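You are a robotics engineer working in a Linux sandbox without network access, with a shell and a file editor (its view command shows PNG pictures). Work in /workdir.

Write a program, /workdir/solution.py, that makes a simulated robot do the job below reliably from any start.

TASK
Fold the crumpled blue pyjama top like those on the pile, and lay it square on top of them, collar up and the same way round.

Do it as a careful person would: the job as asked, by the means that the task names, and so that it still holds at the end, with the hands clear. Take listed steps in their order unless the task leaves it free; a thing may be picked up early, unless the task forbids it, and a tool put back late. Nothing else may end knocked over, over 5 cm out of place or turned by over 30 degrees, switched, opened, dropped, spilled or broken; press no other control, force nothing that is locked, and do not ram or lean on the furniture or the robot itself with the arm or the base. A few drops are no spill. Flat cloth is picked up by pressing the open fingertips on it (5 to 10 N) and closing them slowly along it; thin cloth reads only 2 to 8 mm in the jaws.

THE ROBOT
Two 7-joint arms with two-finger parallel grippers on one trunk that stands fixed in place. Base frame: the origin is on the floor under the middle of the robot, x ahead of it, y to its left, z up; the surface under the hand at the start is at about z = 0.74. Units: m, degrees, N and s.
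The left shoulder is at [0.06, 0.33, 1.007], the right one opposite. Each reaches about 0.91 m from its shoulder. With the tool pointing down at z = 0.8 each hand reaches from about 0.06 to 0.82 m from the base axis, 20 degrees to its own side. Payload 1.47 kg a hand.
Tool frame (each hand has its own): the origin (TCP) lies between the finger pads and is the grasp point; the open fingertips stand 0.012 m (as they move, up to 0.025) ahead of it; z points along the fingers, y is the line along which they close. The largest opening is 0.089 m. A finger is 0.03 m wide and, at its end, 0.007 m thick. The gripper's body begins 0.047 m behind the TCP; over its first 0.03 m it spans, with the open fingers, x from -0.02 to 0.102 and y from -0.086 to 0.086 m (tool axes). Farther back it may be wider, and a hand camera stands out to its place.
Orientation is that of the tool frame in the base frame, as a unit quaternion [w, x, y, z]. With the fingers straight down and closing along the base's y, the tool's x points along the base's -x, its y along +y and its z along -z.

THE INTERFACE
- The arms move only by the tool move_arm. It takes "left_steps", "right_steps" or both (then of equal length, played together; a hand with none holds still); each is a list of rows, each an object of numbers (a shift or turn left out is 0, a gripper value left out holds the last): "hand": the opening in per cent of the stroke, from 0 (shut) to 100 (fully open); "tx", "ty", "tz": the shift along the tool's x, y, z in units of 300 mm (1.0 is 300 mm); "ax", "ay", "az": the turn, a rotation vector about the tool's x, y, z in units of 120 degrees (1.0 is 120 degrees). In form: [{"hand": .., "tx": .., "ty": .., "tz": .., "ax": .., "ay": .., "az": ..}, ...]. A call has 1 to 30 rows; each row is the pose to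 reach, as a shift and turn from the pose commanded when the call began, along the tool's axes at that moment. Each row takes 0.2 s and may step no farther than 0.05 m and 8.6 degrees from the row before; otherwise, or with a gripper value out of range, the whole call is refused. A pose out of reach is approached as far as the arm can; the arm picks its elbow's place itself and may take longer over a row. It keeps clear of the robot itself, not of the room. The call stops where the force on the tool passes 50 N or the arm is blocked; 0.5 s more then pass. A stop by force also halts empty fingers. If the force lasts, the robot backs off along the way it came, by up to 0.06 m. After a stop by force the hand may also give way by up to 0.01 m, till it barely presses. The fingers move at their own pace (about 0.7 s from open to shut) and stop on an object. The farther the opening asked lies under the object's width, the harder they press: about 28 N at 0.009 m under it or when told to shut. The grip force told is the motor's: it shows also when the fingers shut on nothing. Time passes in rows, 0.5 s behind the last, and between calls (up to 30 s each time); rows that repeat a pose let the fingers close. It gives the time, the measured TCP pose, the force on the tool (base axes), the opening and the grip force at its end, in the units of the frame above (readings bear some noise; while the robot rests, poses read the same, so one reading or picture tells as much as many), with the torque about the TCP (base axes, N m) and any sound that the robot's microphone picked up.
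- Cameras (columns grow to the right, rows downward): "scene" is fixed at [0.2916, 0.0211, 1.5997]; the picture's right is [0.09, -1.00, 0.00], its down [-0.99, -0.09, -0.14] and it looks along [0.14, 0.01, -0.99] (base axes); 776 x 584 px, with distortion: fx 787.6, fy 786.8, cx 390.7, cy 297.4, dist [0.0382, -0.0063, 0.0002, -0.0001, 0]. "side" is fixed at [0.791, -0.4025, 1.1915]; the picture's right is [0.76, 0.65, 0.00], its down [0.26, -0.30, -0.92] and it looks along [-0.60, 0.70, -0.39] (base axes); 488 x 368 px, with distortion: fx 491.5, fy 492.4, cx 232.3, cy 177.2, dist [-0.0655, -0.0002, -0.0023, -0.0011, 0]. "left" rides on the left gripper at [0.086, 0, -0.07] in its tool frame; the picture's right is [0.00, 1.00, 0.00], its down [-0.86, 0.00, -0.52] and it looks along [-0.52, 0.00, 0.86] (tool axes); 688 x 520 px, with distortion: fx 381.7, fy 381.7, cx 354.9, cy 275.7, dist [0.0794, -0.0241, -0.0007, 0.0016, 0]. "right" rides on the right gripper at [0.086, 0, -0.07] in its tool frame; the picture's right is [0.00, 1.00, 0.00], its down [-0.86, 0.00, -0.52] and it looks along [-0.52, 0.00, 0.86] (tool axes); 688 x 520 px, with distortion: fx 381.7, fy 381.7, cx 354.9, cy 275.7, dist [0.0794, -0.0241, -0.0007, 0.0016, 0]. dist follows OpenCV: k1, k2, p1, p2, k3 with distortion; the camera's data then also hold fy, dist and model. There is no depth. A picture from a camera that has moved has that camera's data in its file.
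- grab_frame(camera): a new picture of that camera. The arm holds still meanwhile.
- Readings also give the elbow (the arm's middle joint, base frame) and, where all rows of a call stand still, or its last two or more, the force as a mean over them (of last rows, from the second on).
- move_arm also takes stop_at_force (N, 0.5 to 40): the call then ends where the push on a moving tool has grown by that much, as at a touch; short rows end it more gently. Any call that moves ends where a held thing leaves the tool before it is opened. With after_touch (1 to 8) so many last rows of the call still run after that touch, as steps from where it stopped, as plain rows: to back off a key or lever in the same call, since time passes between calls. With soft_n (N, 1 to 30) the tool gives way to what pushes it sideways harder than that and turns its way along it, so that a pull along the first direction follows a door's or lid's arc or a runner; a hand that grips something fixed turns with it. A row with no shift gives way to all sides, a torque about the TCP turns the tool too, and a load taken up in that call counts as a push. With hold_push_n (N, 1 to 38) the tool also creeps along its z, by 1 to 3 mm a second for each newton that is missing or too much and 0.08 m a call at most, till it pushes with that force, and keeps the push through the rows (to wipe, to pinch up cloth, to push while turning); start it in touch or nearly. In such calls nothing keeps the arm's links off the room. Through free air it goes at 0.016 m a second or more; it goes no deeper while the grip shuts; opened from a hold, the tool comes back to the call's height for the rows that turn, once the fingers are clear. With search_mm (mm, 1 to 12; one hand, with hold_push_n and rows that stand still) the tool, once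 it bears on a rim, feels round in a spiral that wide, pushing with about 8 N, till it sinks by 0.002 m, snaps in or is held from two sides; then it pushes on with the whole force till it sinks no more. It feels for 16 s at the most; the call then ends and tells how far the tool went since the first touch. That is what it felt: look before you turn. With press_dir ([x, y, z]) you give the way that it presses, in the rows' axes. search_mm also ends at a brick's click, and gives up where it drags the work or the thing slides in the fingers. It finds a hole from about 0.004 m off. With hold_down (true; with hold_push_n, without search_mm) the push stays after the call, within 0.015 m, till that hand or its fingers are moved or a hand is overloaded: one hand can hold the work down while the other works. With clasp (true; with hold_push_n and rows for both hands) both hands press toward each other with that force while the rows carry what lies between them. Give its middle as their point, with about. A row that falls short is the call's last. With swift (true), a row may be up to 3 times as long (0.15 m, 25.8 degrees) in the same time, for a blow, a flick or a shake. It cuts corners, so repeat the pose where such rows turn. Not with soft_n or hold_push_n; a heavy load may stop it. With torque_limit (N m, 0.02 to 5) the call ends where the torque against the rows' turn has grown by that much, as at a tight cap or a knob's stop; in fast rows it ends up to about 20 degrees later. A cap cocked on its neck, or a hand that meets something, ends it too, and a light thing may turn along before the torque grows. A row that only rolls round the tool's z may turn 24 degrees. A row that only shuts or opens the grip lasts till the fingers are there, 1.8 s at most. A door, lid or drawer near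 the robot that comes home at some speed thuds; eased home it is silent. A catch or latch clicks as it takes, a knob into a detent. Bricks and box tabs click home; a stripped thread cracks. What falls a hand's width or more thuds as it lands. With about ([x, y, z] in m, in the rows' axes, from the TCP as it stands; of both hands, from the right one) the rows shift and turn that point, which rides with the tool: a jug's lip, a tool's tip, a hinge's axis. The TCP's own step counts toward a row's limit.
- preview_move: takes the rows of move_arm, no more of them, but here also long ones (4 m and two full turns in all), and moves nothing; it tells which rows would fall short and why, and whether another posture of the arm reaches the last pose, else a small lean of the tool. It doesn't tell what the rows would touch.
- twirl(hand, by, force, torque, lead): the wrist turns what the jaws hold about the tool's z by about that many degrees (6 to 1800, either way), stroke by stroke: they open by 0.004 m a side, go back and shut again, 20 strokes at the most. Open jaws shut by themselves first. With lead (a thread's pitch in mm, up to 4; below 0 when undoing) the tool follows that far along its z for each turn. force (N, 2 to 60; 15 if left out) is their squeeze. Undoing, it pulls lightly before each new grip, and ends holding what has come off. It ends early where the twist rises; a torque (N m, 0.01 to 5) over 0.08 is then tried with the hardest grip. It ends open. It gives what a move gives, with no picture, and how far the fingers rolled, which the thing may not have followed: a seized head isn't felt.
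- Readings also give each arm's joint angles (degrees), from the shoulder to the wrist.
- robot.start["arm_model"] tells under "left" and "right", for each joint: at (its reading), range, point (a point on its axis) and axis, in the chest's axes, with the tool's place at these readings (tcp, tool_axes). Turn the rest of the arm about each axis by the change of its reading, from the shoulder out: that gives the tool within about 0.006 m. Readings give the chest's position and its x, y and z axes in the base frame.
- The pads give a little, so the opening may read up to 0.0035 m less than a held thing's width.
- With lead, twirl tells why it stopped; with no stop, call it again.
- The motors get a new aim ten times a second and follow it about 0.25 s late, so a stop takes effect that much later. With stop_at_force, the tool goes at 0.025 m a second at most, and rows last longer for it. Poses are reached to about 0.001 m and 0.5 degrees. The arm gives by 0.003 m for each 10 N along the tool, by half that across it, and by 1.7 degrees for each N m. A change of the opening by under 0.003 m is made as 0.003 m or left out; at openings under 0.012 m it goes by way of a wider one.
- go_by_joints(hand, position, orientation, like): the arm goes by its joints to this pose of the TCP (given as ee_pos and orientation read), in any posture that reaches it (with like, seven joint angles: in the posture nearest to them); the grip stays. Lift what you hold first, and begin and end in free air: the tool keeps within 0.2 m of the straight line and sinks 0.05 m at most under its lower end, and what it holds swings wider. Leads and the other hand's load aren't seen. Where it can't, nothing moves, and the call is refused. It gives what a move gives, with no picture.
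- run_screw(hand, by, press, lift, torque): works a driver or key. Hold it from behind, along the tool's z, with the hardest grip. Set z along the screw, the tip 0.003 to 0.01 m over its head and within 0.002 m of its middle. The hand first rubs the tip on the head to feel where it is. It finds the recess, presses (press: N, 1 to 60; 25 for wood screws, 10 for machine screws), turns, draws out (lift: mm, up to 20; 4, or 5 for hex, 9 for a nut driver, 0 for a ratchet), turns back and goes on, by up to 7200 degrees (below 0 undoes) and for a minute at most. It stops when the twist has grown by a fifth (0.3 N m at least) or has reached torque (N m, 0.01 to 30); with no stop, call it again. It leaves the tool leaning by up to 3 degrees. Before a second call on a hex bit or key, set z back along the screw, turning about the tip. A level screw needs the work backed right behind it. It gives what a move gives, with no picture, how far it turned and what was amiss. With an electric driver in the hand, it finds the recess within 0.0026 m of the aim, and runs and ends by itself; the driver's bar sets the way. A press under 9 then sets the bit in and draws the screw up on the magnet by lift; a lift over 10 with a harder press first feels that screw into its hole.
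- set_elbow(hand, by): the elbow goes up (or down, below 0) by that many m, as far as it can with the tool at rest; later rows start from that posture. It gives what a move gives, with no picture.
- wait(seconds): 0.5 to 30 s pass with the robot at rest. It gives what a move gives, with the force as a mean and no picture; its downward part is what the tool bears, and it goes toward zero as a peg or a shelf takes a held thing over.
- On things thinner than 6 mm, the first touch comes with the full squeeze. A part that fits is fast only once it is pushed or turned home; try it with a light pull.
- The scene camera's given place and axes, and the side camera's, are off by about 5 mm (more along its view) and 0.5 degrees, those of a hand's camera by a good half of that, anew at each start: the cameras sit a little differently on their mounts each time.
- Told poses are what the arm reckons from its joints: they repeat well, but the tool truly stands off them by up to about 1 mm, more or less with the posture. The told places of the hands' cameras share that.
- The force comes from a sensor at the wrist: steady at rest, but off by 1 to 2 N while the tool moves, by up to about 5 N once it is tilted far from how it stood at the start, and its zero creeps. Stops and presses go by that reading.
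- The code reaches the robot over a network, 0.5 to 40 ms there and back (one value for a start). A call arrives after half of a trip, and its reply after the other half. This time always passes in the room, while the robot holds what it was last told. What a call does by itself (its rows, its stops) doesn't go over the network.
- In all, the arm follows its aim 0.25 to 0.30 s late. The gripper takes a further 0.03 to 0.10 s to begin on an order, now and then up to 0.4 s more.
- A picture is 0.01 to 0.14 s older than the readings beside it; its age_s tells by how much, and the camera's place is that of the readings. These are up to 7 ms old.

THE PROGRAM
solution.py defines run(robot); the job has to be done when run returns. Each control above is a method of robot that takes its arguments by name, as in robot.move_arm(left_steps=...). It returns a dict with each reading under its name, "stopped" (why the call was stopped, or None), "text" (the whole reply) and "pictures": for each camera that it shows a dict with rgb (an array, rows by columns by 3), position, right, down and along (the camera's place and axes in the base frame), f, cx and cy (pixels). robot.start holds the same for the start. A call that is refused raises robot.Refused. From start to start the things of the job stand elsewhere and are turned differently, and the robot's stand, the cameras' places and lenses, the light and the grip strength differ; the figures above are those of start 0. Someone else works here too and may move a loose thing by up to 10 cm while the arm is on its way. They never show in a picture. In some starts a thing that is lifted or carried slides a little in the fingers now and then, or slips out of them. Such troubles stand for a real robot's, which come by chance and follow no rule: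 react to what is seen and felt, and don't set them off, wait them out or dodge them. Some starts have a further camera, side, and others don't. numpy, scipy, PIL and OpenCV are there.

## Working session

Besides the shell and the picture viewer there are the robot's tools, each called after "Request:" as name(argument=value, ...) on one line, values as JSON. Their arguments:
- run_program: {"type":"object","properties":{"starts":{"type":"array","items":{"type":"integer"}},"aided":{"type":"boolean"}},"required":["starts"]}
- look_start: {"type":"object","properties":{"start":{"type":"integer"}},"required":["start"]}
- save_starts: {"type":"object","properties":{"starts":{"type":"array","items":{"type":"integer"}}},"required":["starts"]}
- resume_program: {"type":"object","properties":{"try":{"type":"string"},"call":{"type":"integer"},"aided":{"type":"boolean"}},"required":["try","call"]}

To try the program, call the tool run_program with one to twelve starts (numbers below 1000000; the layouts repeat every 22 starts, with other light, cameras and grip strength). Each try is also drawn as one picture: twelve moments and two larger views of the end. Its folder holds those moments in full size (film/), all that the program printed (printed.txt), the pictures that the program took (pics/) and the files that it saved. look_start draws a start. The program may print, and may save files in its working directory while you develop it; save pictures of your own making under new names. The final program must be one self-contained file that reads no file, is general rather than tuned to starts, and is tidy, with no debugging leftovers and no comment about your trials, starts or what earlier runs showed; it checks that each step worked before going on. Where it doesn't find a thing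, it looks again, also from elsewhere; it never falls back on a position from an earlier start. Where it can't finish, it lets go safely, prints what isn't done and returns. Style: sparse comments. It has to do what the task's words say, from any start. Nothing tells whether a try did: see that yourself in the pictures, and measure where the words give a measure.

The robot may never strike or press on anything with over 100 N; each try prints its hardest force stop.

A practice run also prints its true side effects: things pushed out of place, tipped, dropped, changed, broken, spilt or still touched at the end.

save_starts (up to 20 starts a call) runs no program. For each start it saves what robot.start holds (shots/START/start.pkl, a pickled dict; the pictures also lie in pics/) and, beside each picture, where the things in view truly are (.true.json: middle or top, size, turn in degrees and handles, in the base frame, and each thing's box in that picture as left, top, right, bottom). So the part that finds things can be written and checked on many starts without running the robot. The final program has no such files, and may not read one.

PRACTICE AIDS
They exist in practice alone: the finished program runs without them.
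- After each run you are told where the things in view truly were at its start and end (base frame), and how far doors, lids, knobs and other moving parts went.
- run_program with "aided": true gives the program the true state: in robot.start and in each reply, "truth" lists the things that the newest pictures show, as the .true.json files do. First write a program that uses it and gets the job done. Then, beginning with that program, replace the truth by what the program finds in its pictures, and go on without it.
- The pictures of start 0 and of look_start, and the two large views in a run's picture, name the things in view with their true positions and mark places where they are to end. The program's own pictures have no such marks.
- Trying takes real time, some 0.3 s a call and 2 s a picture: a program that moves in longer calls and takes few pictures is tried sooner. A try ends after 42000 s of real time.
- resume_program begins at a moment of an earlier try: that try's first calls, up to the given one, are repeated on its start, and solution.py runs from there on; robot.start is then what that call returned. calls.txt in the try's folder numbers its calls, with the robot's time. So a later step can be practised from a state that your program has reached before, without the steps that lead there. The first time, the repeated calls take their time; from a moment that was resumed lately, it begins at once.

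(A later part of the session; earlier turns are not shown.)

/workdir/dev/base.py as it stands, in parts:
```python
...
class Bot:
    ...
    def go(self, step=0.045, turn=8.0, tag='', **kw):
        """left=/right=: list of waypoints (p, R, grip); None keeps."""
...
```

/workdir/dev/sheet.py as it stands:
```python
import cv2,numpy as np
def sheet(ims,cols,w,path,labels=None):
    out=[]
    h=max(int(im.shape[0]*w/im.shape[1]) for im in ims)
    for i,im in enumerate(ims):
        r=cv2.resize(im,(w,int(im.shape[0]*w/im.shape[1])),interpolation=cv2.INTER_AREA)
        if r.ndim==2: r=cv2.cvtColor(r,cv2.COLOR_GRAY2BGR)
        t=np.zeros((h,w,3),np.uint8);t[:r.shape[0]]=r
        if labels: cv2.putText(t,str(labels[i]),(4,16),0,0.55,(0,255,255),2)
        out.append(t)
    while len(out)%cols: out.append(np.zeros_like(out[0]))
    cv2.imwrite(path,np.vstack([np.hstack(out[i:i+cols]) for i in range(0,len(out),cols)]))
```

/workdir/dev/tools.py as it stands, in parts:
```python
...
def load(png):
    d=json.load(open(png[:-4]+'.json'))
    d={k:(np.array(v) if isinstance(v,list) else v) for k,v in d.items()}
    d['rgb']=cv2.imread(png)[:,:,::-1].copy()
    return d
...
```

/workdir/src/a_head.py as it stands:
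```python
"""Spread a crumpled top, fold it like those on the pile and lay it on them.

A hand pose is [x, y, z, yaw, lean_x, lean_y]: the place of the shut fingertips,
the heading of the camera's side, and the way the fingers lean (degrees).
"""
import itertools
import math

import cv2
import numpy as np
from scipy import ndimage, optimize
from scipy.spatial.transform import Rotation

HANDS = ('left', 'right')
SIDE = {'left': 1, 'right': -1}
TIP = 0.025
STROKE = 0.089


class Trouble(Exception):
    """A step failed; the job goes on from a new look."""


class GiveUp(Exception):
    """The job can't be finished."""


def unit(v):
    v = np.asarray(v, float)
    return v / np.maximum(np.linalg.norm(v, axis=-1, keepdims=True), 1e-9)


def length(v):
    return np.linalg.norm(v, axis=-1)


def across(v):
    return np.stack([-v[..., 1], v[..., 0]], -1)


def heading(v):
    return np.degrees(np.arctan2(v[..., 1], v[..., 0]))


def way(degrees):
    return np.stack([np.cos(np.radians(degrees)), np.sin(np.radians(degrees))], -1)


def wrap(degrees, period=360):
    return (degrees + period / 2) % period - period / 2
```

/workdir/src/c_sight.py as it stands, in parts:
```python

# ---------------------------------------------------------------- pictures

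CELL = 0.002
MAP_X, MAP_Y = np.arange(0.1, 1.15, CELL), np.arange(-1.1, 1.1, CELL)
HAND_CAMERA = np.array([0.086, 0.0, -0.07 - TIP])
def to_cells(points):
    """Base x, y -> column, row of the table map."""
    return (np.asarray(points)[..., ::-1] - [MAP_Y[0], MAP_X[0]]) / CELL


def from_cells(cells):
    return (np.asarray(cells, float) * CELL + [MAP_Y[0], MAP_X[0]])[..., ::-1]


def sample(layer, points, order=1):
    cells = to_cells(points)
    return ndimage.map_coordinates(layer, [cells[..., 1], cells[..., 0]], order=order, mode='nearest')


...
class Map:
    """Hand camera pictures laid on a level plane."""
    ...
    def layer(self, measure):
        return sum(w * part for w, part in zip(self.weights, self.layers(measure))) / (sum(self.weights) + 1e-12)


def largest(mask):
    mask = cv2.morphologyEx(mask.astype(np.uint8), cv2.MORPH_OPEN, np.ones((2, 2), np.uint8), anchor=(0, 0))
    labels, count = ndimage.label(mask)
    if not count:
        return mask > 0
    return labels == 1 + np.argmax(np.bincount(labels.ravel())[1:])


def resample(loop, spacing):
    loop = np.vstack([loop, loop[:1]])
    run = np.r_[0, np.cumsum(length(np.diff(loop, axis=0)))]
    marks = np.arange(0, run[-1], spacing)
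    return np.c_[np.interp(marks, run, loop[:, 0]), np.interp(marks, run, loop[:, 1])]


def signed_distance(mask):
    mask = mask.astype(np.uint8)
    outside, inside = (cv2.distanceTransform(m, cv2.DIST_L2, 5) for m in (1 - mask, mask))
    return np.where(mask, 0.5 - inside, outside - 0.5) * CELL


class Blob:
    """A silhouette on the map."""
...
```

```bash
cd /workdir; python - <<'E'
import re
s=open('src/a_head.py').read()
s=s.replace('''def wrap(degrees, period=360):''','''def dot(a, b):
    return (a * b).sum(-1)


def turned(points, degrees):
    u = way(degrees)
    return points[..., :1] * u + points[..., 1:] * across(u)


def excess(value, scale):
    return (np.maximum(value, 0) / scale) ** 2


def wrap(degrees, period=360):''')
open('src/a_head.py','w').write(s)
E
cat > src/b_arms.py <<'E'

# ---------------------------------------------------------------- arms

UPPER_ARM, FOREARM, WRIST_OFFSET, HAND_LENGTH = 0.298, 0.351, 0.076, 0.272
HAND_BALLS = np.array([[0, 0, -0.025, 0.028], [0, 0.035, -0.09, 0.04], [0, -0.035, -0.09, 0.04],
                       [-0.01, 0, -0.135, 0.06], [0.095, 0, -0.11, 0.028], [0, 0, -0.2, 0.05],
                       [0, 0, -0.27, 0.058]])
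ARM_RADII = np.r_[HAND_BALLS[:, 3], 0.072, 0.055, 0.055, 0.06, 0.072]
YAW_RANGE = 150


def tool_axes(poses):
    poses = np.atleast_2d(poses)
    lean = Rotation.from_rotvec(np.c_[poses[:, 5], -poses[:, 4], np.zeros(len(poses))], degrees=True)
    return (lean * Rotation.from_euler('z', poses[:, 3:4], degrees=True)).as_matrix() * [1, -1, -1]


def lean_axis(poses):
    angle = np.radians(length(poses[:, 4:]))[:, None]
    return np.c_[unit(poses[:, 4:]) * np.sin(angle), -np.cos(angle)]


def shifted(pose, xy=(0.0, 0.0), z=0.0):
    return pose + np.r_[xy, z, 0, 0, 0]


def tip_retreat(gap):
    return 0.013 * (gap / STROKE) ** 2


def overhang(pose, gap):
    """How far the lowest corner of the fingers lies under the pose's point."""
    rise = abs(tool_axes(pose)[0, 2])
    return rise @ [0.015, gap / 2 + 0.007, -tip_retreat(gap)]


class Arms:
    """Reach, clearance and motion of the two arms."""

    def __init__(self, robot):
        self.robot = robot
        self.state = dict(robot.start)
        self.shoulder = {'left': np.array([0.06, 0.33, 1.007]), 'right': np.array([0.06, -0.33, 1.007])}

    def bearing(self, hand, points):
        return heading(np.asarray(points)[..., :2] - self.shoulder[hand][:2])

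    def pose(self, hand):
        w, x, y, z = self.state[hand + '_orientation']
        axes = Rotation.from_quat([x, y, z, w]).as_matrix()
        tip = np.array(self.state[hand + '_ee_pos']) + TIP * axes[:, 2]
        lean = unit(axes[:2, 2]) * math.degrees(math.acos(min(1.0, -axes[2, 2])))
        yaw = heading((tool_axes(np.r_[tip, 0, lean])[0].T @ axes)[:2, 0] * [1, -1])
        wound = self.bearing(hand, tip) + SIDE[hand] * self.state[hand + '_joint angles'][6]
        return np.r_[tip, wound + wrap(yaw - wound), lean]

    def gap(self, hand):
        return self.state[hand + '_finger_gap']

    def force(self, hand):
        return np.array(self.state[hand + '_ft_force'])

    def wrist(self, hand, poses):
        axis = lean_axis(poses)
        flange = poses[:, :3] - HAND_LENGTH * axis
        out = unit((flange - self.shoulder[hand]) * [1, 1, 0])
        return flange - WRIST_OFFSET * unit(out - dot(out, axis)[:, None] * axis)

    def extension(self, hand, poses):
        """The wrist's distance from the shoulder, and how far out it stands."""
        chord = self.wrist(hand, poses) - self.shoulder[hand]
        return length(chord), dot(chord[:, :2], way(self.bearing(hand, poses)))

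    def reaches(self, hand, poses):
        poses = np.atleast_2d(poses)
        span, out = self.extension(hand, poses)
        return (span < 0.638) & (out > 0.15) & (abs(poses[:, 3] - self.bearing(hand, poses)) < YAW_RANGE)

    def strain(self, hand, points, z):
        """A rough cost of having the hand at the points."""
        radius = length(points - self.shoulder[hand][:2])
        most = np.interp(z, [0.74, 1.0, 1.2, 1.3], [0.85, 0.88, 0.84, 0.78])
        return (excess(radius - most + 0.16, 0.1) + excess(0.34 - radius, 0.06)
                + 50 * ((radius > most) | (points[..., 0] < 0.22)))

    def pair_strain(self, left, right, z):
        return (self.strain('left', left, z) + self.strain('right', right, z)
                + excess(right[..., 1] - left[..., 1] + 0.1, 0.1))

    def leaned(self, hand, poses):
        """The poses, leaning outward or inward as far as the arm's reach needs."""
        poses = np.array(np.atleast_2d(poses), float)
        outward = way(self.bearing(hand, poses))
        for _ in range(50):
            span, out = self.extension(hand, poses)
            far = (span > 0.63) & (length(poses[:, 4:]) < np.where(poses[:, 2] > 0.9, 70, 52))
            near = (out < 0.18) & (dot(poses[:, 4:], outward) > -25)
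            if not (far | near).any():
                break
            poses[:, 4:] += 1.5 * outward * (far * 1.0 - near)[:, None]
        return poses

    def balls(self, hand, poses):
        poses = np.atleast_2d(poses)
        wrist = self.wrist(hand, poses)
        chord = wrist - self.shoulder[hand]
        span = np.clip(length(chord), 0.1, UPPER_ARM + FOREARM - 1e-3)[:, None]
        chord = unit(chord)
        along = (UPPER_ARM ** 2 - FOREARM ** 2 + span ** 2) / (2 * span)
        up = unit([0, 0, 1] - chord[:, 2:] * chord)
        elbow = self.shoulder[hand] + along * chord + np.sqrt(np.maximum(UPPER_ARM ** 2 - along ** 2, 0)) * up
        forearm = wrist[:, None] + np.linspace(0, 1, 5)[:, None] * (elbow - wrist)[:, None]
        tool = poses[:, None, :3] + np.einsum('nij,kj->nki', tool_axes(poses), HAND_BALLS[:, :3])
        return np.concatenate([tool, forearm], 1)

    def clearance(self, poses):
        """The least room between the arms; a hand without poses stays where it is."""
        a, b = (self.balls(h, poses[h] if h in poses else self.pose(h)) for h in HANDS)
        return (length(a[:, :, None] - b[:, None]) - ARM_RADII[:, None] - ARM_RADII).min()

    def trace(self, keys, begin=None, step=0.045):
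        """Poses, row by row, along the straight legs between the key poses."""
        keys = {h: np.vstack([begin[h] if begin else self.pose(h), k]) for h, k in keys.items()}
        count = min(len(k) for k in keys.values())
        ticks = np.linspace(0, count - 1, 16 * (count - 1) + 1)
        fine = {h: self.leaned(h, np.c_[[np.interp(ticks, range(count), c) for c in k.T]].T)
                for h, k in keys.items()}
        effort = np.zeros(len(ticks) - 1)
        for h, poses in fine.items():
            extra = poses - np.c_[[np.interp(ticks, range(count), c) for c in keys[h].T]].T
            poses -= extra[0] * np.maximum(0, 1 - ticks)[:, None]
            change = np.diff(poses, axis=0)
            turn = np.hypot(change[:, 3], length(change[:, 4:]))
            effort = np.maximum(effort, np.maximum(length(change[:, :3]) / step, turn / 7.5))
        spent = np.r_[0, np.cumsum(effort + 1e-6)]
        marks = np.concatenate([np.linspace(a, b, max(1, math.ceil(b - a - 0.05)) + 1)[1:]
                                for a, b in zip(spent[:-1:16], spent[16::16])])
        return {h: np.c_[[np.interp(marks, spent, c) for c in poses.T]].T for h, poses in fine.items()}

    def feasible(self, rows, idle=None):
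        return (all(self.reaches(h, poses).all() for h, poses in rows.items())
                and self.clearance({**(idle or {}), **rows}) > 0.012)

    def play(self, rows, gaps=None, **options):
        """Send poses row by row, with one opening or one for each row."""
        count = len(next(iter(rows.values())))
        for first in range(0, count, 30):
            steps = {}
            for hand, poses in rows.items():
                now = self.pose(hand)
                axes = tool_axes(now)[0]
                part = np.array(poses[first:first + 30])
                aims = tool_axes(part)
                shifts = (part[:, :3] - TIP * aims[:, :, 2] - now[:3] + TIP * axes[:, 2]) @ axes
                turns = Rotation.from_matrix(axes.T @ aims).as_rotvec(degrees=True)
                values, last = np.c_[shifts / 0.3, turns / 120], np.zeros(6)
                for row in values:
                    change = row - last
                    last += change / max(1, length(change[:3]) * 0.3 / 0.049, length(change[3:]) * 120 / 8.4)
                    row[:] = last
                steps[hand + '_steps'] = [dict(zip(('tx', 'ty', 'tz', 'ax', 'ay', 'az'), row))
                                          for row in values.tolist()]
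                if gaps is not None:
                    for row, gap in zip(steps[hand + '_steps'], np.broadcast_to(gaps, count)[first:]):
                        row['hand'] = min(100.0, 100 * float(gap) / STROKE)
            self.state = self.robot.move_arm(**steps, **options)
            if self.state['stopped'] and 'stop_at_force' not in options:
                raise Trouble(self.state['stopped'])

    def move(self, keys, gaps=None, step=0.045, **options):
        self.play(self.trace(keys, step=step), gaps, **options)

    def travel(self, goals, gaps=None):
        """Move through free air, one hand after the other if they would meet."""
        least = min(0.012, self.clearance({}) - 0.003)
        rows = self.trace(goals)
        if self.clearance(rows) > least:
            return self.play(rows, gaps)
        for first, second in itertools.permutations(HANDS):
            for aside in ([], [self.parked(second)]):
                legs = [(second, aside), (first, goals.get(first, [])), (second, goals.get(second, []))]
                at, moves = {h: self.pose(h) for h in HANDS}, []
                for hand, keys in (leg for leg in legs if len(leg[1])):
                    moves.append(self.trace({hand: keys}, at))
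                    if self.clearance({**at, **moves[-1]}) <= least:
                        break
                    at[hand] = moves[-1][hand][-1]
                else:
                    for rows in moves:
                        self.play(rows, gaps)
                    return None
        raise Trouble('the arms are in each other\'s way')

    def parked(self, hand):
        return np.array([0.4, SIDE[hand] * 0.38, 1.15, 0, 10, 0])

    def unwind(self, hand, pose):
        """Go to the pose with the elbow up and the wrist far from its limits."""
        pose = self.leaned(hand, pose)[0]
        axes = tool_axes(pose)[0]
        x, y, z, w = Rotation.from_matrix(axes).as_quat().tolist()
        bearing = float(self.bearing(hand, pose))
        like = [-SIDE[hand] * bearing, -10, 0, 95, 0, 65, SIDE[hand] * float(pose[3] - bearing)]
        try:
            self.state = self.robot.go_by_joints(hand=hand, position=(pose[:3] - TIP * axes[:, 2]).tolist(),
                                                 orientation=[w, x, y, z], like=like)
        except self.robot.Refused:
            self.travel({hand: [pose]})

    def elbow_astray(self, hand):
        return length(self.balls(hand, self.pose(hand))[0, -1] - self.state[hand + '_elbow']) > 0.09

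    def grip_choices(self, hand, point, closing, care, later):
        """Poses for a pinch at the point with their costs, cheapest first.

        The jaws should close along `closing`; `later` is where the hand goes next and how far it turns.
        """
        bearing = self.bearing(hand, point)
        yaws = heading(closing) + 90 + np.arange(-450, 450, 15.0)
        yaws = yaws[abs(yaws - bearing) < YAW_RANGE - 8]
        yaw, pitch = (g.ravel() for g in np.meshgrid(yaws, np.arange(-35, 51, 5.0)))
        poses = np.c_[np.tile(point, (len(yaw), 1)), yaw, way(yaw) * pitch[:, None]]
        twist = abs(yaw + later[1] - self.bearing(hand, later[0]))
        cost = (care * (wrap(yaw - heading(closing) - 90, 180) / 30) ** 2 + (pitch / 28) ** 2
                + 0.4 * ((yaw - bearing) / 90) ** 2 + 0.4 * (twist / 90) ** 2 + excess(twist - YAW_RANGE + 10, 15))
        good = self.reaches(hand, poses) & self.reaches(hand, shifted(poses, z=0.05))
        order = np.argsort(cost[good])
        return poses[good][order], cost[good][order]

    def grips(self, choices, limit=6):
        """The cheapest unlike sets of pinch poses, with their costs, that keep the hands apart."""
        if not all(len(cost) for _, cost in choices.values()):
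            return []
        if len(choices) == 1:
            (hand, (poses, cost)), = choices.items()
            ranked = ((c, {hand: p}) for p, c in zip(poses, cost))
        else:
            ranked = self.grip_pairs(*choices['left'], *choices['right'])
        found = []
        for cost, poses in ranked:
            if all(max(abs(poses[h][3:] - other[h][3:]).max() for h in poses) > 19 for _, other in found):
                found.append((cost, poses))
                if len(found) == limit:
                    break
        return found

    def grip_pairs(self, left, left_cost, right, right_cost):
        a, b = self.balls('left', left[:120]), self.balls('right', right[:120])
        total = left_cost[:120, None] + right_cost[:120]
        order = np.argsort(total, axis=None)
        for batch in np.array_split(order, max(1, len(order) // 500)):
            i, j = np.unravel_index(batch, total.shape)
            room = (length(a[i][:, :, None] - b[j][:, None]) - ARM_RADII[:, None] - ARM_RADII).min((1, 2))
            for k in np.flatnonzero(room > 0.02):
                yield total[i[k], j[k]], {'left': left[i[k]], 'right': right[j[k]]}

E
cat > src/d_shirt.py <<'E'

# ---------------------------------------------------------------- the top's pattern

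HALF_PATTERN = np.array([[0, -0.215], [0.155, -0.215], [0.159, 0.044], [0.199, 0.038], [0.245, 0.12],
                         [0.14, 0.18], [0.055, 0.215], [0, 0.203]])
PATTERN = np.vstack([HALF_PATTERN, HALF_PATTERN[-2:0:-1] * [-1, 1]])
PATTERN_RIM = resample(PATTERN, 0.025)
SPOTS = {(name, side): (HALF_PATTERN[corner] * [side, 1], unit(np.multiply(inward, [side, 1])))
         for side in (1, -1)
         for name, corner, inward in (('hem', 1, (-1, 1)), ('cuff', 4, (-1, -0.15)), ('shoulder', 5, (-0.4, -1)))}
UNFOLDED = 1.0


def pattern_layer():
    mask = np.zeros((501, 501), np.uint8)
    cv2.fillPoly(mask, [np.int32(np.round((PATTERN / CELL + 250) * 16))], 1, shift=4)
    return signed_distance(mask)


PATTERN_DISTANCE = pattern_layer()


def pattern_distance(points):
    cells = points / CELL + 250
    return ndimage.map_coordinates(PATTERN_DISTANCE, [cells[..., 1], cells[..., 0]], order=1, mode='nearest')


def mirrored(points, normal, offset):
    return points - 2 * (dot(points, normal) - offset)[..., None] * normal


def folded(points, normal, offset):
    return points - 2 * np.maximum(dot(points, normal) - offset, 0)[..., None] * normal


def misfits(guesses, blob, outline):
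    """For rows of x, y, turn, heading and offset of a crease: how far pattern and silhouette stand apart."""
    place, turn = guesses[:, None, :2], guesses[:, 2:3]
    normal, offset = way(guesses[:, 3:4]), guesses[:, 4:5]
    outside = sample(blob.distance, place + turned(folded(PATTERN_RIM, normal, offset), turn))
    points = turned(outline - place, -turn)
    layers = np.minimum(pattern_distance(points), pattern_distance(mirrored(points, normal, offset)))
    return np.c_[np.maximum(outside, 0), np.maximum(layers, dot(points, normal) - offset)]


class Fit:
    """The pattern, flat or folded once, laid over a silhouette."""

    def __init__(self, blob, guesses):
        outline = resample(blob.outline, 0.018)
        steps = np.array([0.002, 0.002, 0.6, 0.6, 0.002])

        def loss(errors):
            return np.log1p((errors / 0.008) ** 2).mean(1)

        guesses = np.array(guesses, float)
        guesses = guesses[np.argsort(loss(misfits(guesses, blob, outline[::2])))[:30]]
        for _ in range(20):
            errors = misfits(guesses, blob, outline)
            slopes = np.stack([misfits(guesses + s, blob, outline) - errors for s in np.diag(steps)], -1)
            weighted = (slopes / (1 + (errors[..., None] / 0.008) ** 2)).transpose(0, 2, 1)
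            guesses -= np.linalg.solve(weighted @ slopes + 1e-6 * np.eye(5), weighted @ errors[..., None])[..., 0] * steps
        errors = misfits(guesses, blob, outline)
        best = np.argmin(loss(errors))
        x, y, self.turn, crease, self.offset = guesses[best]
        self.centre, self.normal = np.array([x, y]), way(crease)
        self.error = loss(errors)[best]
        self.worst = abs(errors[best]).max()

    @classmethod
    def flat(cls, blob):
        return cls(blob, [[*blob.centre, turn, 0, UNFOLDED] for turn in range(0, 360, 15)])

    @classmethod
    def creased(cls, blob):
        grid = np.stack(np.meshgrid(*[np.arange(-0.25, 0.25, 0.015)] * 2), -1).reshape(-1, 2)
        cloth = grid[pattern_distance(grid) < 0]
        guesses = []
        for crease, offset in itertools.product(range(-90, 270, 15), np.arange(0, 0.2, 0.03)):
            normal = way(crease)
            points = folded(cloth, normal, offset)
            twice = pattern_distance(mirrored(cloth, normal, offset)) < 0
            middle = np.average(points, 0, 1 / (1 + twice))
            guesses += [[*(blob.centre - turned(middle, turn)), turn, crease, offset] for turn in range(0, 360, 15)]
        return cls(blob, guesses)

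    def place(self, points):
        return self.centre + turned(folded(np.asarray(points, float), self.normal, self.offset), self.turn)

    def over(self, point):
        """Whether the point lies in the part that is turned over."""
        return point @ self.normal > self.offset

    def bare(self, point):
        """Whether the point can be pinched without the other part."""
        return (abs(point @ self.normal - self.offset) < 0.04
                or pattern_distance(mirrored(point, self.normal, self.offset)[None])[0] > 0.015)

E
cat > dev/t_fit.py <<'E'
import sys,time; sys.path.insert(0,'/workdir/dev')
src=''.join(open(f'/workdir/src/{n}.py').read() for n in ('a_head','b_arms','c_sight','d_shirt'))
exec(src)
from tools import load
from sheet import sheet
cases=[('005_start8',34,35),('005_start13',33,34),('005_start13',52,53)]
ims=[]
for r,a,b in cases:
    pics=[load(f'/workdir/runs/{r}/pics/{a:03d}_left.png'),load(f'/workdir/runs/{r}/pics/{b:03d}_right.png')]
    t=time.time(); m=Map(pics,0.745); blue=m.layer(blueness); print('map',time.time()-t)
    blob=Blob(ndimage.binary_fill_holes(largest(blue>0.5)))
    t=time.time(); f=Fit.creased(blob); print(r,time.time()-t,f.error,f.worst,f.centre,f.turn,f.normal,f.offset); g=Fit.flat(blob); print('  flat',g.error,g.worst)
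    im=np.dstack([m.layer(lambda c:c[...,k].astype(np.float32)) for k in (2,1,0)]).astype(np.uint8)
    cv2.polylines(im,[np.int32(to_cells(f.place(resample(PATTERN,0.004))))],True,(0,255,255),1)
    pl=m.layer(plain); im2=im.copy(); im2[pl<0.5]//=3
    ims+= [im[::-1,::-1][100:,250:850].copy(),im2[::-1,::-1][100:,250:850].copy()]
sheet(ims,2,800,'/workdir/view/a.png')
E
python dev/t_fit.py
```

```text
map 0.25616908073425293
005_start8 0.4247245788574219 0.8534310810609367 0.14105968177318573 [0.42121831 0.02135258] 80.92828190216186 [-0.15922857  0.98724175] 0.07953329894098092
  flat 1.9290458795519383 0.15640561282634735
map 0.2236182689666748
005_start13 0.34668970108032227 2.494723985788094 0.1766916811466217 [0.20613966 0.07301987] 131.28961757466462 [ 0.99644776 -0.08421313] 0.0017237148599767863
  flat 3.6602145946702715 0.2634381353855133
map 0.15649032592773438
005_start13 0.44652414321899414 0.883106591290424 0.13723742961883545 [0.30757569 0.01167584] 78.77319249336414 [-0.16750972  0.98587042] 0.0726368271690743
  flat 1.902172857519914 0.1544675976037979
```

View /workdir/view/a.png

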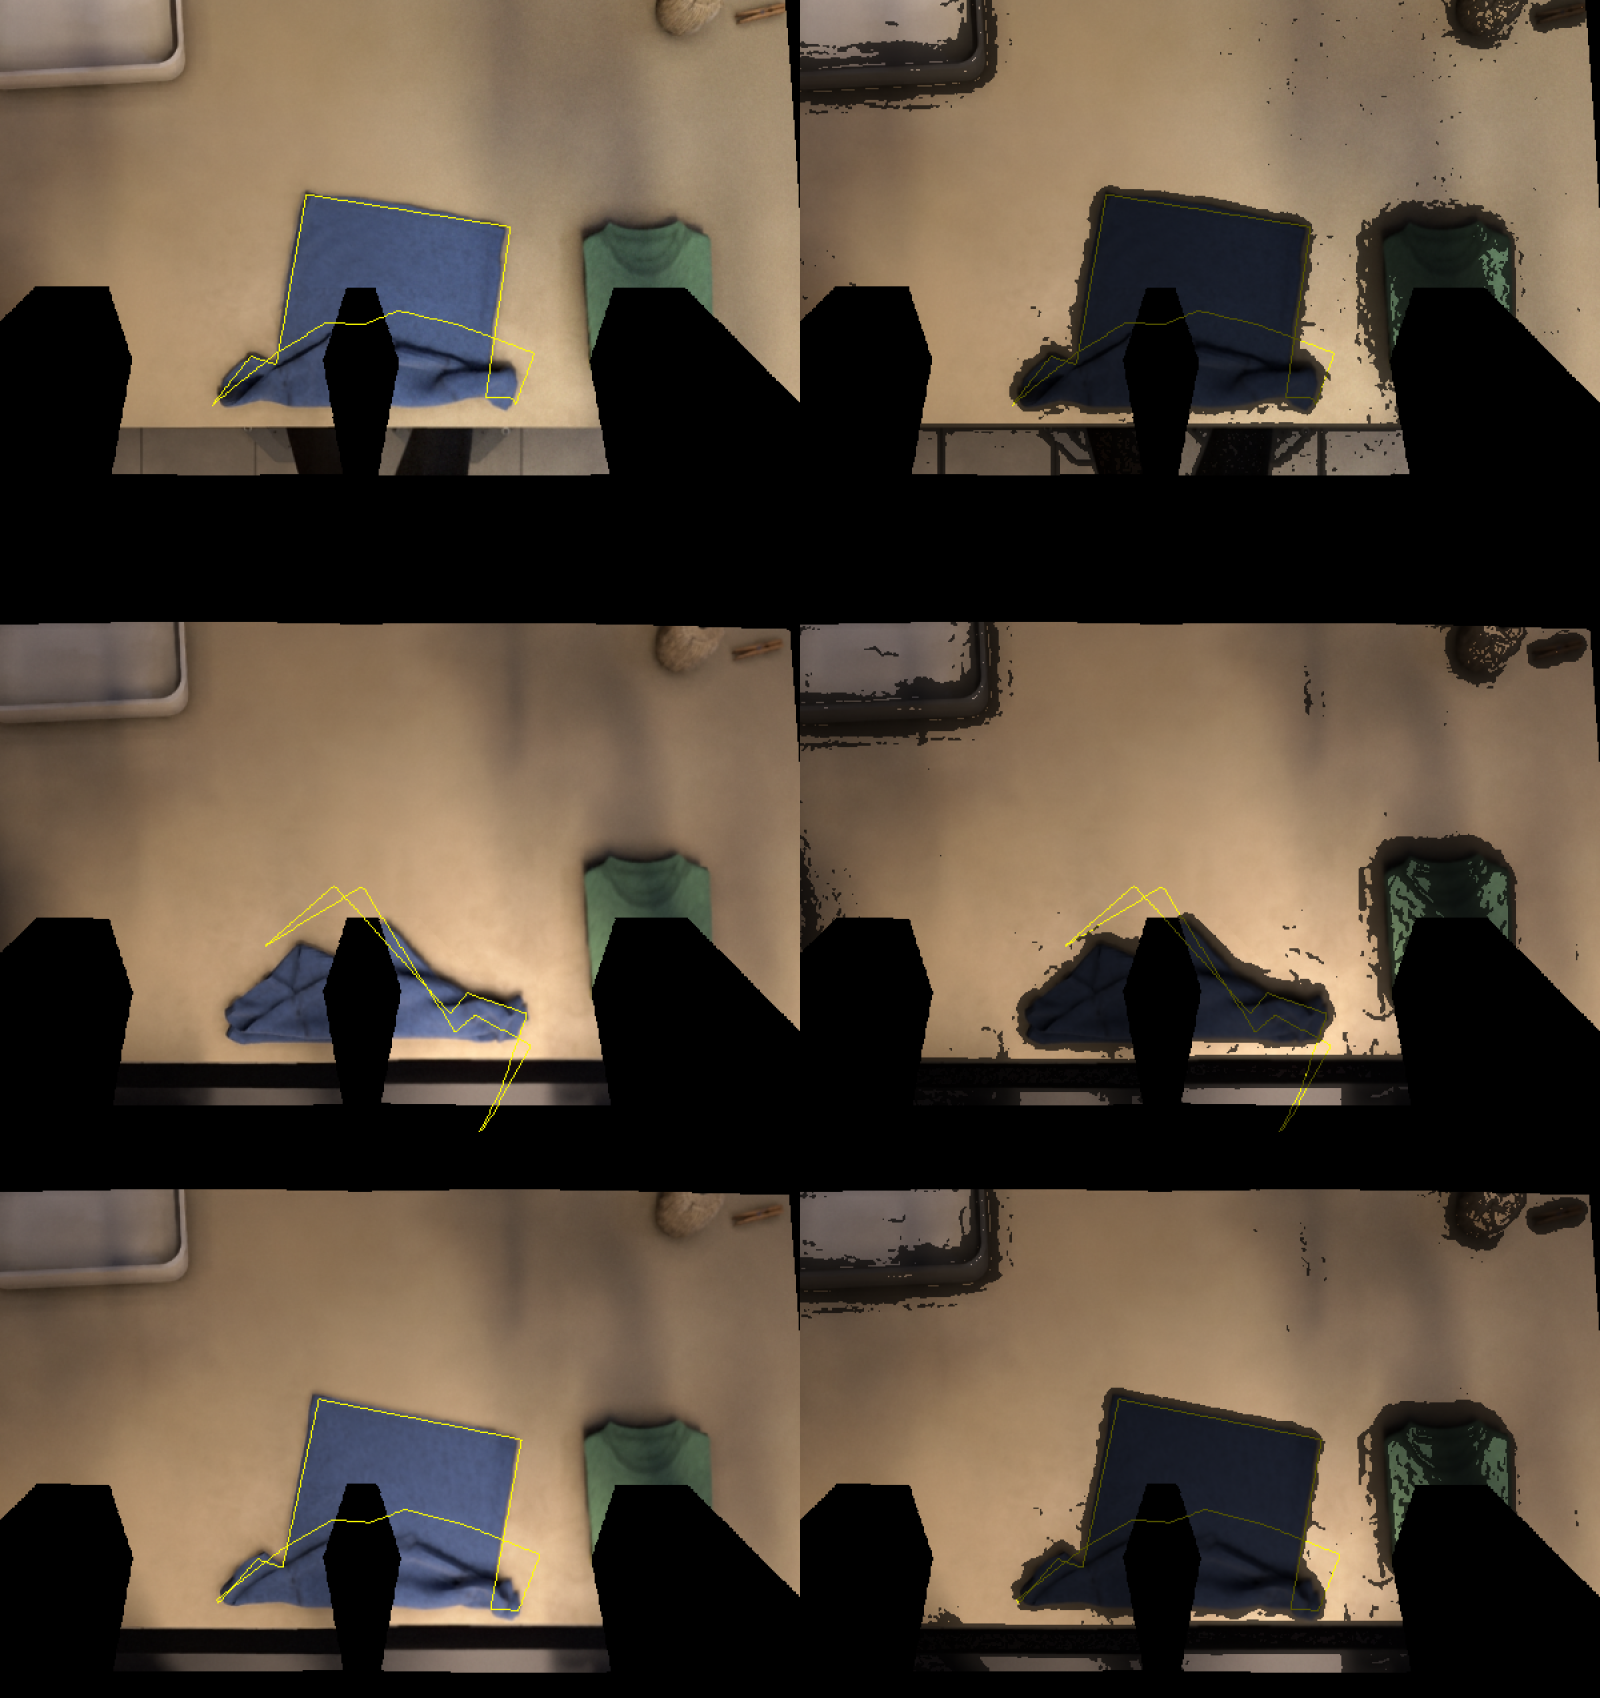

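```bash
cd /workdir; python - <<'E'
s=open('src/c_sight.py').read()
old=s[s.index('def largest(mask):'):s.index('def resample(')]
new='''def grown(mask, by):
    """The mask widened by so many metres, or shrunk if below zero."""
    size = 2 * round(abs(by) / CELL) + 1
    disc = cv2.getStructuringElement(cv2.MORPH_ELLIPSE, (size, size))
    return (cv2.dilate if by > 0 else cv2.erode)(mask.astype(np.uint8), disc) > 0


def largest(mask):
    labels, count = ndimage.label(mask)
    return labels == 1 + np.argmax(np.bincount(labels.ravel())[1:]) if count else mask


def solid(mask):
    return ndimage.binary_fill_holes(largest(grown(grown(grown(mask, -0.002), 0.006), -0.004)))


'''
s=s.replace(old,new)
s=s.rstrip('\n')+'''

    def ends(self):
        """The two points of the outline that lie farthest apart."""
        apart = length(self.outline[:, None] - self.outline)
        return self.outline[list(np.unravel_index(np.argmax(apart), apart.shape))]

    def inward(self, point, reach=0.05):
        cloth = from_cells(np.argwhere(self.mask)[:, ::-1])
        return unit(cloth[length(cloth - point) < reach].mean(0) - point)

    def corner(self, guess, inward, within=0.045):
        """The outermost point of the outline near a guess."""
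        away = length(self.outline - guess)
        near = away < max(within, away.min() + 0.015)
        return self.outline[near][np.argmin((self.outline[near] - guess) @ inward + 0.25 * away[near])]

    def edge(self, origin, outward, span):
        """The straight line along the outline's side beyond a stretch through the origin: middle and normal."""
        along = across(outward)
        marks = np.linspace(-span / 2, span / 2, 25)
        rays = origin + marks[:, None, None] * along + np.arange(0, 0.35, 0.001)[:, None] * outward
        inside = sample(self.distance, rays) < 0
        reach = (inside * np.arange(inside.shape[1])).max(1) * 0.001
        slope, middle = stats.theilslopes(reach, marks, method='joint')[:2]
        return origin + middle * outward, unit(outward - slope * along)


class Box:
    """The rectangle of a folded top; its axis points to the collar."""

    def __init__(self, blob, axis):
        self.centre = blob.centre
        for _ in range(2):
            (left, left_way), (right, right_way) = (blob.edge(self.centre, s * across(axis), 0.12) for s in (1, -1))
            axis = unit(across(right_way - left_way))
            self.centre = (left + right) / 2
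        self.axis, self.width = axis, (left - right) @ across(axis)
        along = (blob.outline - self.centre) @ axis
        foot = (blob.edge(self.centre, -axis, 0.12)[0] - self.centre) @ axis
        self.length = along.max() - foot
        self.centre = self.centre + axis * (along.max() + foot) / 2
        self.fill = blob.area / (self.width * self.length)
        self.spill = (abs(self.own(blob.outline)) - [self.length / 2, self.width / 2]).max()

    def own(self, points):
        return turned(points - self.centre, -heading(self.axis))

    def place(self, along, aside=0.0):
        return self.centre + along * self.axis + aside * across(self.axis)


def collar_way(blob):
    """The way to a folded top's collar: the end of its long axis that has the emptier corners."""
    corners = cv2.boxPoints(cv2.minAreaRect(blob.outline.astype(np.float32)))
    axis = unit(max(np.diff(corners[:3], axis=0), key=length))
    empty = sample(blob.distance, corners) * np.sign((corners - blob.centre) @ axis)
    return axis * np.sign(empty.sum())

'''
open('src/c_sight.py','w').write(s)
s=open('src/a_head.py').read()
s=s.replace('from scipy import ndimage, optimize','from scipy import ndimage, stats')
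open('src/a_head.py','w').write(s)
E
cat > src/e_eyes.py <<'E'

# ---------------------------------------------------------------- looking and feeling

class Bench:
    """What is known of the table and the pile."""

    def __init__(self, robot, arms):
        self.robot, self.arms = robot, arms
        self.height = TABLE_HEIGHT
        self.pile_height = TABLE_HEIGHT + 0.04
        self.pile = self.pile_mask = self.middle = self.surface = self.edge = None
        self.on_table = self.clear = self.table_distance = None

    def viewpoint(self, hand, target, aside, height=0.6):
        """The pose from which the hand's camera sees the target above the fingers."""
        shoulder = self.arms.shoulder[hand]
        y = np.clip(target[1] + aside, shoulder[1] - 0.4, shoulder[1] + 0.4)
        x = np.clip(target[0] - height / 6, 0.43, 0.56 + (0.6 - height) / 2)
        pose = np.array([x, y, self.height + height, 0, 17 + math.degrees(math.atan2(target[0] - x, height)), 0])
        pose[:3] -= tool_axes(pose)[0] @ HAND_CAMERA
        return pose

    def shoot(self, poses):
        for hand, pose in poses.items():
            if self.arms.elbow_astray(hand) or abs(self.arms.state[hand + '_joint angles'][6]) > 165:
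                self.arms.unwind(hand, self.arms.parked(hand))
        self.arms.travel({hand: [pose] for hand, pose in poses.items()}, STROKE)
        return [self.robot.grab_frame(camera=hand)['pictures'][hand] for hand in poses]

    def overview(self, target, spread=0.135):
        poses = {h: self.viewpoint(h, target, SIDE[h] * spread) for h in HANDS}
        return self.shoot(poses)

    def silhouette(self, pictures, measure, z):
        """The largest patch of a colour, and a place at its rim that no picture shows."""
        view = Map(pictures, z)
        mask = solid(view.layer(measure) > 0.5)
        if mask.sum() * CELL ** 2 < 0.008:
            return view, None, None
        hidden = np.argwhere(grown(mask, 0.006) & ~view.seen)
        return view, Blob(mask), from_cells(hidden[len(hidden) // 2][::-1]) if len(hidden) else None

    def find(self, pictures, measure, z, name):
        """Look from further places till the patch is seen whole."""
        pictures = list(pictures)
        sweep = [(x, y) for y in (0.0, -0.45, 0.45) for x in (0.4, 0.75)]
        for tries in range(len(sweep) + 3):
            view, blob, hidden = self.silhouette(pictures, measure, z)
            if blob and (hidden is None or tries >= 3 + 6 - len(sweep)):
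                return view, blob
            if not blob and not sweep:
                break
            pictures += self.overview(hidden if blob else sweep.pop(0))
        raise GiveUp(f'the {name} was not found')

    def survey(self):
        y = np.mean([self.arms.pose(h)[1] for h in HANDS])
        for hand in HANDS:
            self.arms.unwind(hand, self.viewpoint(hand, (0.72, y), SIDE[hand] * 0.2))
        pictures = self.overview((0.72, y), 0.2) + self.overview((0.32, y), 0.2)
        view, heap = self.find(pictures, blueness, self.height + 0.01, 'blue top')
        view, green = self.find(view.pictures, greenness, self.pile_height, 'pile')
        view = Map(view.pictures, self.height)
        known = grown(heap.mask, 0.035) | grown(green.mask, 0.045)
        even = grown(grown(view.layer(plain) > 0.5, 0.002), -0.002)
        patches = ndimage.label(grown(even & ~known, -0.01))[0]
        touching = np.bincount(patches[grown(known, 0.02)])
        touching[0] = 0
        table = grown(np.isin(patches, np.flatnonzero(touching > 0.2 * touching.max())), 0.01)
        columns = table[:, table.any(0) & ~grown(known, 0.01).any(0)]
        self.edge = np.median(MAP_X[columns.argmax(0)]) - 0.005
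        table = ndimage.binary_fill_holes(grown(grown(table | known, 0.008), -0.008) | (MAP_X < self.edge + 0.02)[:, None]) & (table | known)
        self.surface = grown(grown(table, 0.008), -0.008) | (MAP_X < self.edge + 0.02)[:, None]
        self.note_pile(green.mask)
        self.middle = heap.centre
        self.feel_heights(heap, green.centre)
        self.measure_pile(green.centre)

    def note_pile(self, mask):
        self.pile_mask = mask
        self.clear = signed_distance(self.surface & ~grown(mask, 0.02))

    def nearest_hand(self, point):
        return min(HANDS, key=lambda h: length(point - self.arms.shoulder[h][:2]))

    def alone(self, hand):
        """Get the other hand out of the way."""
        other, = set(HANDS) - {hand}
        self.arms.travel({other: [self.arms.parked(other)]})

    def touch(self, point, top):
        """The height of the surface at a point, felt from above."""
        hand = self.nearest_hand(point)
        self.alone(hand)
        pose = self.arms.leaned(hand, np.r_[point, top, self.arms.bearing(hand, point), 0, 0])[0]
        self.arms.travel({hand: [shifted(pose, z=0.08), pose]}, 0.0)
        self.arms.play({hand: [shifted(pose, z=-d) for d in np.arange(0.003, 0.09, 0.003)]}, stop_at_force=2)
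        felt, touched = self.arms.pose(hand), self.arms.state['stopped']
        self.arms.move({hand: [shifted(felt, z=0.12)]}, STROKE)
        if not touched:
            raise GiveUp('the surface was not felt')
        return felt[2] - overhang(felt, 0.0)

    def feel_heights(self, heap, pile):
        ring = heap.centre + way(np.arange(0, 360, 15)) * (length(heap.outline - heap.centre).max() + 0.05)
        ring = ring[(sample(self.clear, ring) < -0.04) & (ring[:, 0] > self.edge + 0.05)]
        if len(ring):
            spot = min(ring, key=lambda p: self.arms.strain(self.nearest_hand(p), p, self.height))
            self.height = self.touch(spot, self.height + 0.03)
        self.pile_height = self.touch(pile, self.height + 0.085)

    def close_views(self, point, z):
        hand = self.nearest_hand(point)
        self.alone(hand)
        return [self.shoot({hand: self.viewpoint(hand, point, aside, 0.42 + z - self.height)})[0]
                for aside in (0.11, -0.11)]

    def measure_pile(self, near):
        view, green = self.find(self.close_views(near, self.pile_height), greenness, self.pile_height, 'pile')
        self.pile = Box(green, collar_way(green))
        self.note_pile(green.mask)

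    def look(self, thickness=0.006):
        """The blue top's silhouette."""
        target = (np.clip(self.middle[0], self.edge + 0.2, 0.7), self.middle[1])
        view, blob = self.find(self.overview(target), blueness, self.height + thickness, 'blue top')
        self.middle = blob.centre
        green = solid(Map(view.pictures, self.pile_height).layer(greenness) > 0.5)
        if green.sum() > 0.8 * self.pile_mask.sum():
            self.note_pile(green)
        return blob

E
cat > src/f_hands.py <<'E'

# ---------------------------------------------------------------- handling cloth

OPENING = 0.034
PRESS = 7.5
LAY_RUN = 0.07


class Spot:
    """A place to pinch: between the fingers, with the way into the cloth."""

    def __init__(self, point, inward, closing=None):
        self.point, self.inward = np.asarray(point, float), inward
        self.closing = inward if closing is None else closing

    def shut(self, pose):
        """The pose after a pinch in which the inner finger has stayed in its place."""
        jaws = across(way(pose[3]))
        return shifted(pose, jaws * np.clip(1.4 * jaws @ self.inward, -1, 1) * OPENING / 2)


class Hands:
    """Pinching, laying and folding."""

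    def __init__(self, arms, bench):
        self.arms, self.bench = arms, bench
        self.holding = set()

    def idle(self, busy):
        return {h: self.arms.parked(h) for h in HANDS if h not in busy}

    def holds(self, hand):
        return self.arms.gap(hand) > 0.001

    def check_hold(self):
        if not all(self.holds(h) for h in self.holding):
            raise Trouble('the cloth is not in the fingers')

    def pinch(self, spots, poses, floor, thickness):
        arms = self.arms
        resting = {h: shifted(p, z=floor + thickness + overhang(p, OPENING) - p[2]) for h, p in poses.items()}
        for hand in set(HANDS) - set(poses):
            arms.travel({hand: [arms.parked(hand)]})
        arms.travel({h: [shifted(p, z=0.1)] for h, p in resting.items()}, OPENING)
        arms.move({h: [shifted(p, z=0.05)] for h, p in resting.items()})
        zero = {h: arms.force(h)[2] for h in poses}
        arms.move({h: [shifted(p, z=0.008), p] for h, p in resting.items()})
        for _ in range(9):
            push = {h: arms.force(h)[2] - zero[h] for h in poses}
            if all(5.2 <= p <= 10 for p in push.values()):
                break
            arms.play({h: [shifted(arms.pose(h), z=-0.0035 if p < 0.8 else (p - PRESS) * 0.00038)]
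                       for h, p in push.items()})
        share = np.array([0.25, 0.5, 0.75, 1, 1])
        gaps = OPENING * (1 - share)
        rows = {}
        for hand in poses:
            pose = arms.pose(hand)
            rows[hand] = pose + share[:, None] * (spots[hand].shut(pose) - pose)
            rows[hand][:, 2] += [overhang(pose, gap) - overhang(pose, OPENING) for gap in gaps]
        self.holding = set(poses)
        arms.play(rows, gaps)
        self.check_hold()

    def release(self):
        arms = self.arms
        hands, self.holding = self.holding, set()
        arms.play({h: [arms.pose(h)] * 2 + [shifted(arms.pose(h), z=z) for z in (0.015, 0.05, 0.09)] for h in hands},
                  [0.03, 0.045, 0.045, 0.045, 0.045])

    def set_down(self):
        """After a failed step: bring what is still held down on the free table and let go."""
        arms, bench = self.arms, self.bench
        for hand in [h for h in self.holding if not self.holds(h)]:
            self.holding.remove(hand)
            arms.move({hand: [shifted(arms.pose(hand), z=0.06)]}, STROKE)
            arms.travel({hand: [arms.parked(hand)]})
        if not self.holding:
            return
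        poses = {h: arms.pose(h) for h in self.holding}
        middle = np.mean([p[:3] for p in poses.values()], 0)
        if middle[2] > bench.pile_height + 0.06:
            over = [bench.edge + 0.2, bench.middle[1]] - middle[:2]
            arms.move({h: [shifted(p, over), shifted(p, over, bench.height + 0.07 - middle[2])]
                       for h, p in poses.items()})
        self.release()

    def route(self, picks, ends, drag, depth, floor, spread=None):
        """Key poses from the pinch up to a free hang, from where the cloth is drawn out along `drag`."""
        tops = {}
        for hand, end in ends.items():
            tops[hand] = shifted(end, -drag * (depth + LAY_RUN), floor + depth + 0.035 - end[2])
            tops[hand][4:] = way(self.arms.bearing(hand, tops[hand])) * np.clip((tops[hand][2] - 0.98) * 120, 0, 40)
        before, after = (np.mean([p[:2] for p in poses.values()], 0) for poses in (picks, tops))
        keys = {}
        for hand, pick in picks.items():
            a, b = pick[:2] - before, tops[hand][:2] - after
            wide = length(b) if spread is None else min(spread / 2, length(b))
            keys[hand] = []
            for share, rise in ((0.03, 0.2), (0.25, 0.65), (0.6, 0.95), (1, 1)):
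                key = pick + share * (tops[hand] - pick)
                key[:2] = (before + share * (after - before) + (length(a) + share * (wide - length(a)))
                           * way(heading(a) + share * wrap(heading(b) - heading(a))))
                key[2] = pick[2] + rise * (tops[hand][2] - pick[2])
                keys[hand].append(key)
        return keys

    def plan_move(self, spots, places, turn, drag, depth, floor, care=0.3, spread=None):
        """Pinch poses and paths that lay the spots at the places: (cost, poses, keys, ends), or None."""
        arms = self.arms
        choices = {h: arms.grip_choices(h, np.r_[s.point, self.bench.height + 0.01], s.closing, care, (places[h], turn))
                   for h, s in spots.items()}
        for cost, poses in arms.grips(choices):
            picks = {h: spots[h].shut(p) for h, p in poses.items()}
            ends = {}
            for hand, pick in picks.items():
                limits = arms.bearing(hand, places[hand]) + np.array([-1, 1]) * (YAW_RANGE - 12)
                end = arms.leaned(hand, np.r_[places[hand], floor + 0.02, np.clip(pick[3] + turn, *limits), 0, 0])[0]
                ends[hand] = shifted(end, z=overhang(end, 0.045) - 0.006)
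            keys = self.route(picks, ends, drag, depth, floor, spread)
            if arms.feasible(arms.trace({h: keys[h] + [ends[h]] for h in keys}, picks), self.idle(spots)):
                return cost, poses, keys, ends
        return None

    def plan_lay(self, spots, own, shape, mirrors, later, spread=None):
        """The best way to hang the cloth from the spots and draw it out on the table.

        `own` are the spots and `shape` the outline in the cloth's own axes; `later` rates a placement.
        """
        arms, bench = self.arms, self.bench
        own, middle = np.array(own), shape.mean(0)
        outward = unit(own[0] - middle) if len(own) == 1 else unit(across(own[1] - own[0]))
        outward = outward * np.sign((own[0] - middle) @ outward)
        depth = ((own[0] - shape) @ outward).max()
        x, y, turn, mirror = (g.ravel() for g in np.meshgrid(
            np.arange(bench.edge + 0.08, 0.8, 0.015), np.arange(-0.4, 0.45, 0.025), np.arange(0, 360, 15), mirrors))
        keep = sample(bench.clear, np.c_[x, y]) < -0.08
        centre, turn, mirror = np.c_[x, y][keep], turn[keep], mirror[keep]

        def place(points):
            points = (np.atleast_2d(points) - middle)[:, None] * np.c_[mirror, np.ones(len(mirror))]
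            return centre + turned(points, turn)

        rim, ends, drag = place(shape), place(own), place(middle + outward)[0] - centre
        tops = ends - drag * (depth + LAY_RUN)
        cost = (later(place) + excess(sample(bench.clear, rim) + 0.01, 0.015).max(0)
                + excess(bench.edge + 0.02 - rim[..., 0], 0.04).max(0) + 50 * (ends[..., 0] < bench.edge + 0.015).any(0))
        options = []
        for hands in itertools.permutations(HANDS, len(own)):
            if len(own) == 1:
                twist = np.zeros(len(cost))
                strain = (arms.strain(hands[0], ends[0], bench.height) + arms.strain(hands[0], spots[0].point, bench.height)
                          + 0.5 * arms.strain(hands[0], tops[0], bench.height + depth)
                          + excess(bench.edge + 0.05 - tops[0][:, 0], 0.03))
            else:
                a, b = (hands.index(h) for h in HANDS)
                twist = wrap(heading(ends[a] - ends[b]) - heading(spots[a].point - spots[b].point))
                strain = (arms.pair_strain(spots[a].point, spots[b].point, bench.height) + (twist / 100) ** 4
                          + arms.pair_strain(ends[a], ends[b], bench.height)
                          + 0.5 * arms.pair_strain(tops[a], tops[b], bench.height + depth))
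            options += [((cost + strain)[k], hands, k, twist[k]) for k in np.argsort(cost + strain)[:400]]
        tried = []
        for total, hands, k, twist in sorted(options):
            if total > 45 or len(tried) == 12:
                break
            if any(hands == h and length(ends[:, k] - ends[:, j]).max() < 0.05 for h, j in tried):
                continue
            tried.append((hands, k))
            taken = dict(zip(hands, spots))
            plan = self.plan_move(taken, dict(zip(hands, ends[:, k])), twist, drag[k], depth, bench.height, spread=spread)
            if plan:
                return Plan(total + 0.5 * plan[0], taken, *plan[1:], centre[k], mirror[k] < 0)
        return None

    def stretch(self, ends):
        """Draw the hands apart till the cloth between them is taut; the ends are brought to that width."""
        arms = self.arms
        line = unit(ends['left'][:2] - ends['right'][:2])
        widest = length(ends['left'][:2] - ends['right'][:2]) + 0.04

        def pull():
            return (arms.force('right') - arms.force('left'))[:2] @ line / 2

        def width():
            return length(arms.pose('left')[:2] - arms.pose('right')[:2])

        slack = min(pull(), 0.5)
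        while width() < widest and pull() - slack < 1.2:
            arms.move({h: [shifted(arms.pose(h), SIDE[h] * line * 0.0125)] for h in HANDS})
            self.check_hold()
        spare = widest - 0.04 - width() + min(0.02, (pull() - slack) * 0.006)
        return {h: shifted(ends[h], -SIDE[h] * line * spare / 2) for h in HANDS}

    def lay(self, plan, floor=None, thickness=0.006, stretch=False):
        arms = self.arms
        self.pinch(plan.spots, plan.poses, floor or self.bench.height, thickness)
        arms.move(plan.keys)
        self.check_hold()
        ends = self.stretch(plan.ends) if stretch else plan.ends
        arms.move({h: [end] for h, end in ends.items()})
        self.check_hold()
        self.bench.middle = plan.centre
        self.release()

    def plan_fold(self, spots, origin, normal, thickness):
        """Pinch poses and arcs that turn the flap on the normal's side over the line through the origin."""
        arms, floor = self.arms, self.bench.height
        angles = np.radians(np.arange(30, 181, 30))
        best = None
        for hands in itertools.permutations(HANDS, len(spots)):
            taken = dict(zip(hands, spots))
            goals = {h: mirrored(s.point, normal, origin @ normal) for h, s in taken.items()}
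            choices = {h: arms.grip_choices(h, np.r_[s.point, floor + 0.01], s.closing, 0.6, (goals[h], 0))
                       for h, s in taken.items()}
            for cost, poses in arms.grips(choices, 10):
                picks, keys = {h: taken[h].shut(p) for h, p in poses.items()}, {}
                for hand, pick in picks.items():
                    radius = (pick[:2] - origin) @ normal - 0.015 * abs(way(pick[3]) @ normal)
                    keys[hand] = [shifted(pick, -normal * radius * (1 - math.cos(a)),
                                          0.75 * radius * math.sin(a) + (thickness + 0.008) * a / math.pi)
                                  for a in angles]
                    end = arms.leaned(hand, keys[hand][-1])[0]
                    keys[hand][-1] = shifted(end, z=overhang(end, 0.045) - 0.01)
                if arms.feasible(arms.trace(keys, picks), self.idle(taken)):
                    if best is None or cost < best.cost:
                        best = Plan(cost, taken, poses, keys, None, None, False)
                    break
        return best

    def fold(self, plan, thickness):
        self.pinch(plan.spots, plan.poses, self.bench.height, thickness)
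        self.arms.move(plan.keys, step=0.035)
        self.check_hold()
        self.release()

E
python - <<'E'
s=open('/workdir/src/f_hands.py').read()
s=s.replace("LAY_RUN = 0.07\n","LAY_RUN = 0.07\n\nPlan = collections.namedtuple('Plan', 'cost spots poses keys ends centre flipped')\n")
open('/workdir/src/f_hands.py','w').write(s)
s=open('/workdir/src/a_head.py').read()
s=s.replace("import itertools","import collections\nimport itertools").replace("STROKE = 0.089\n","STROKE = 0.089\nTABLE_HEIGHT = 0.74\n")
open('/workdir/src/a_head.py','w').write(s)
E
```

```text
(no output)
```

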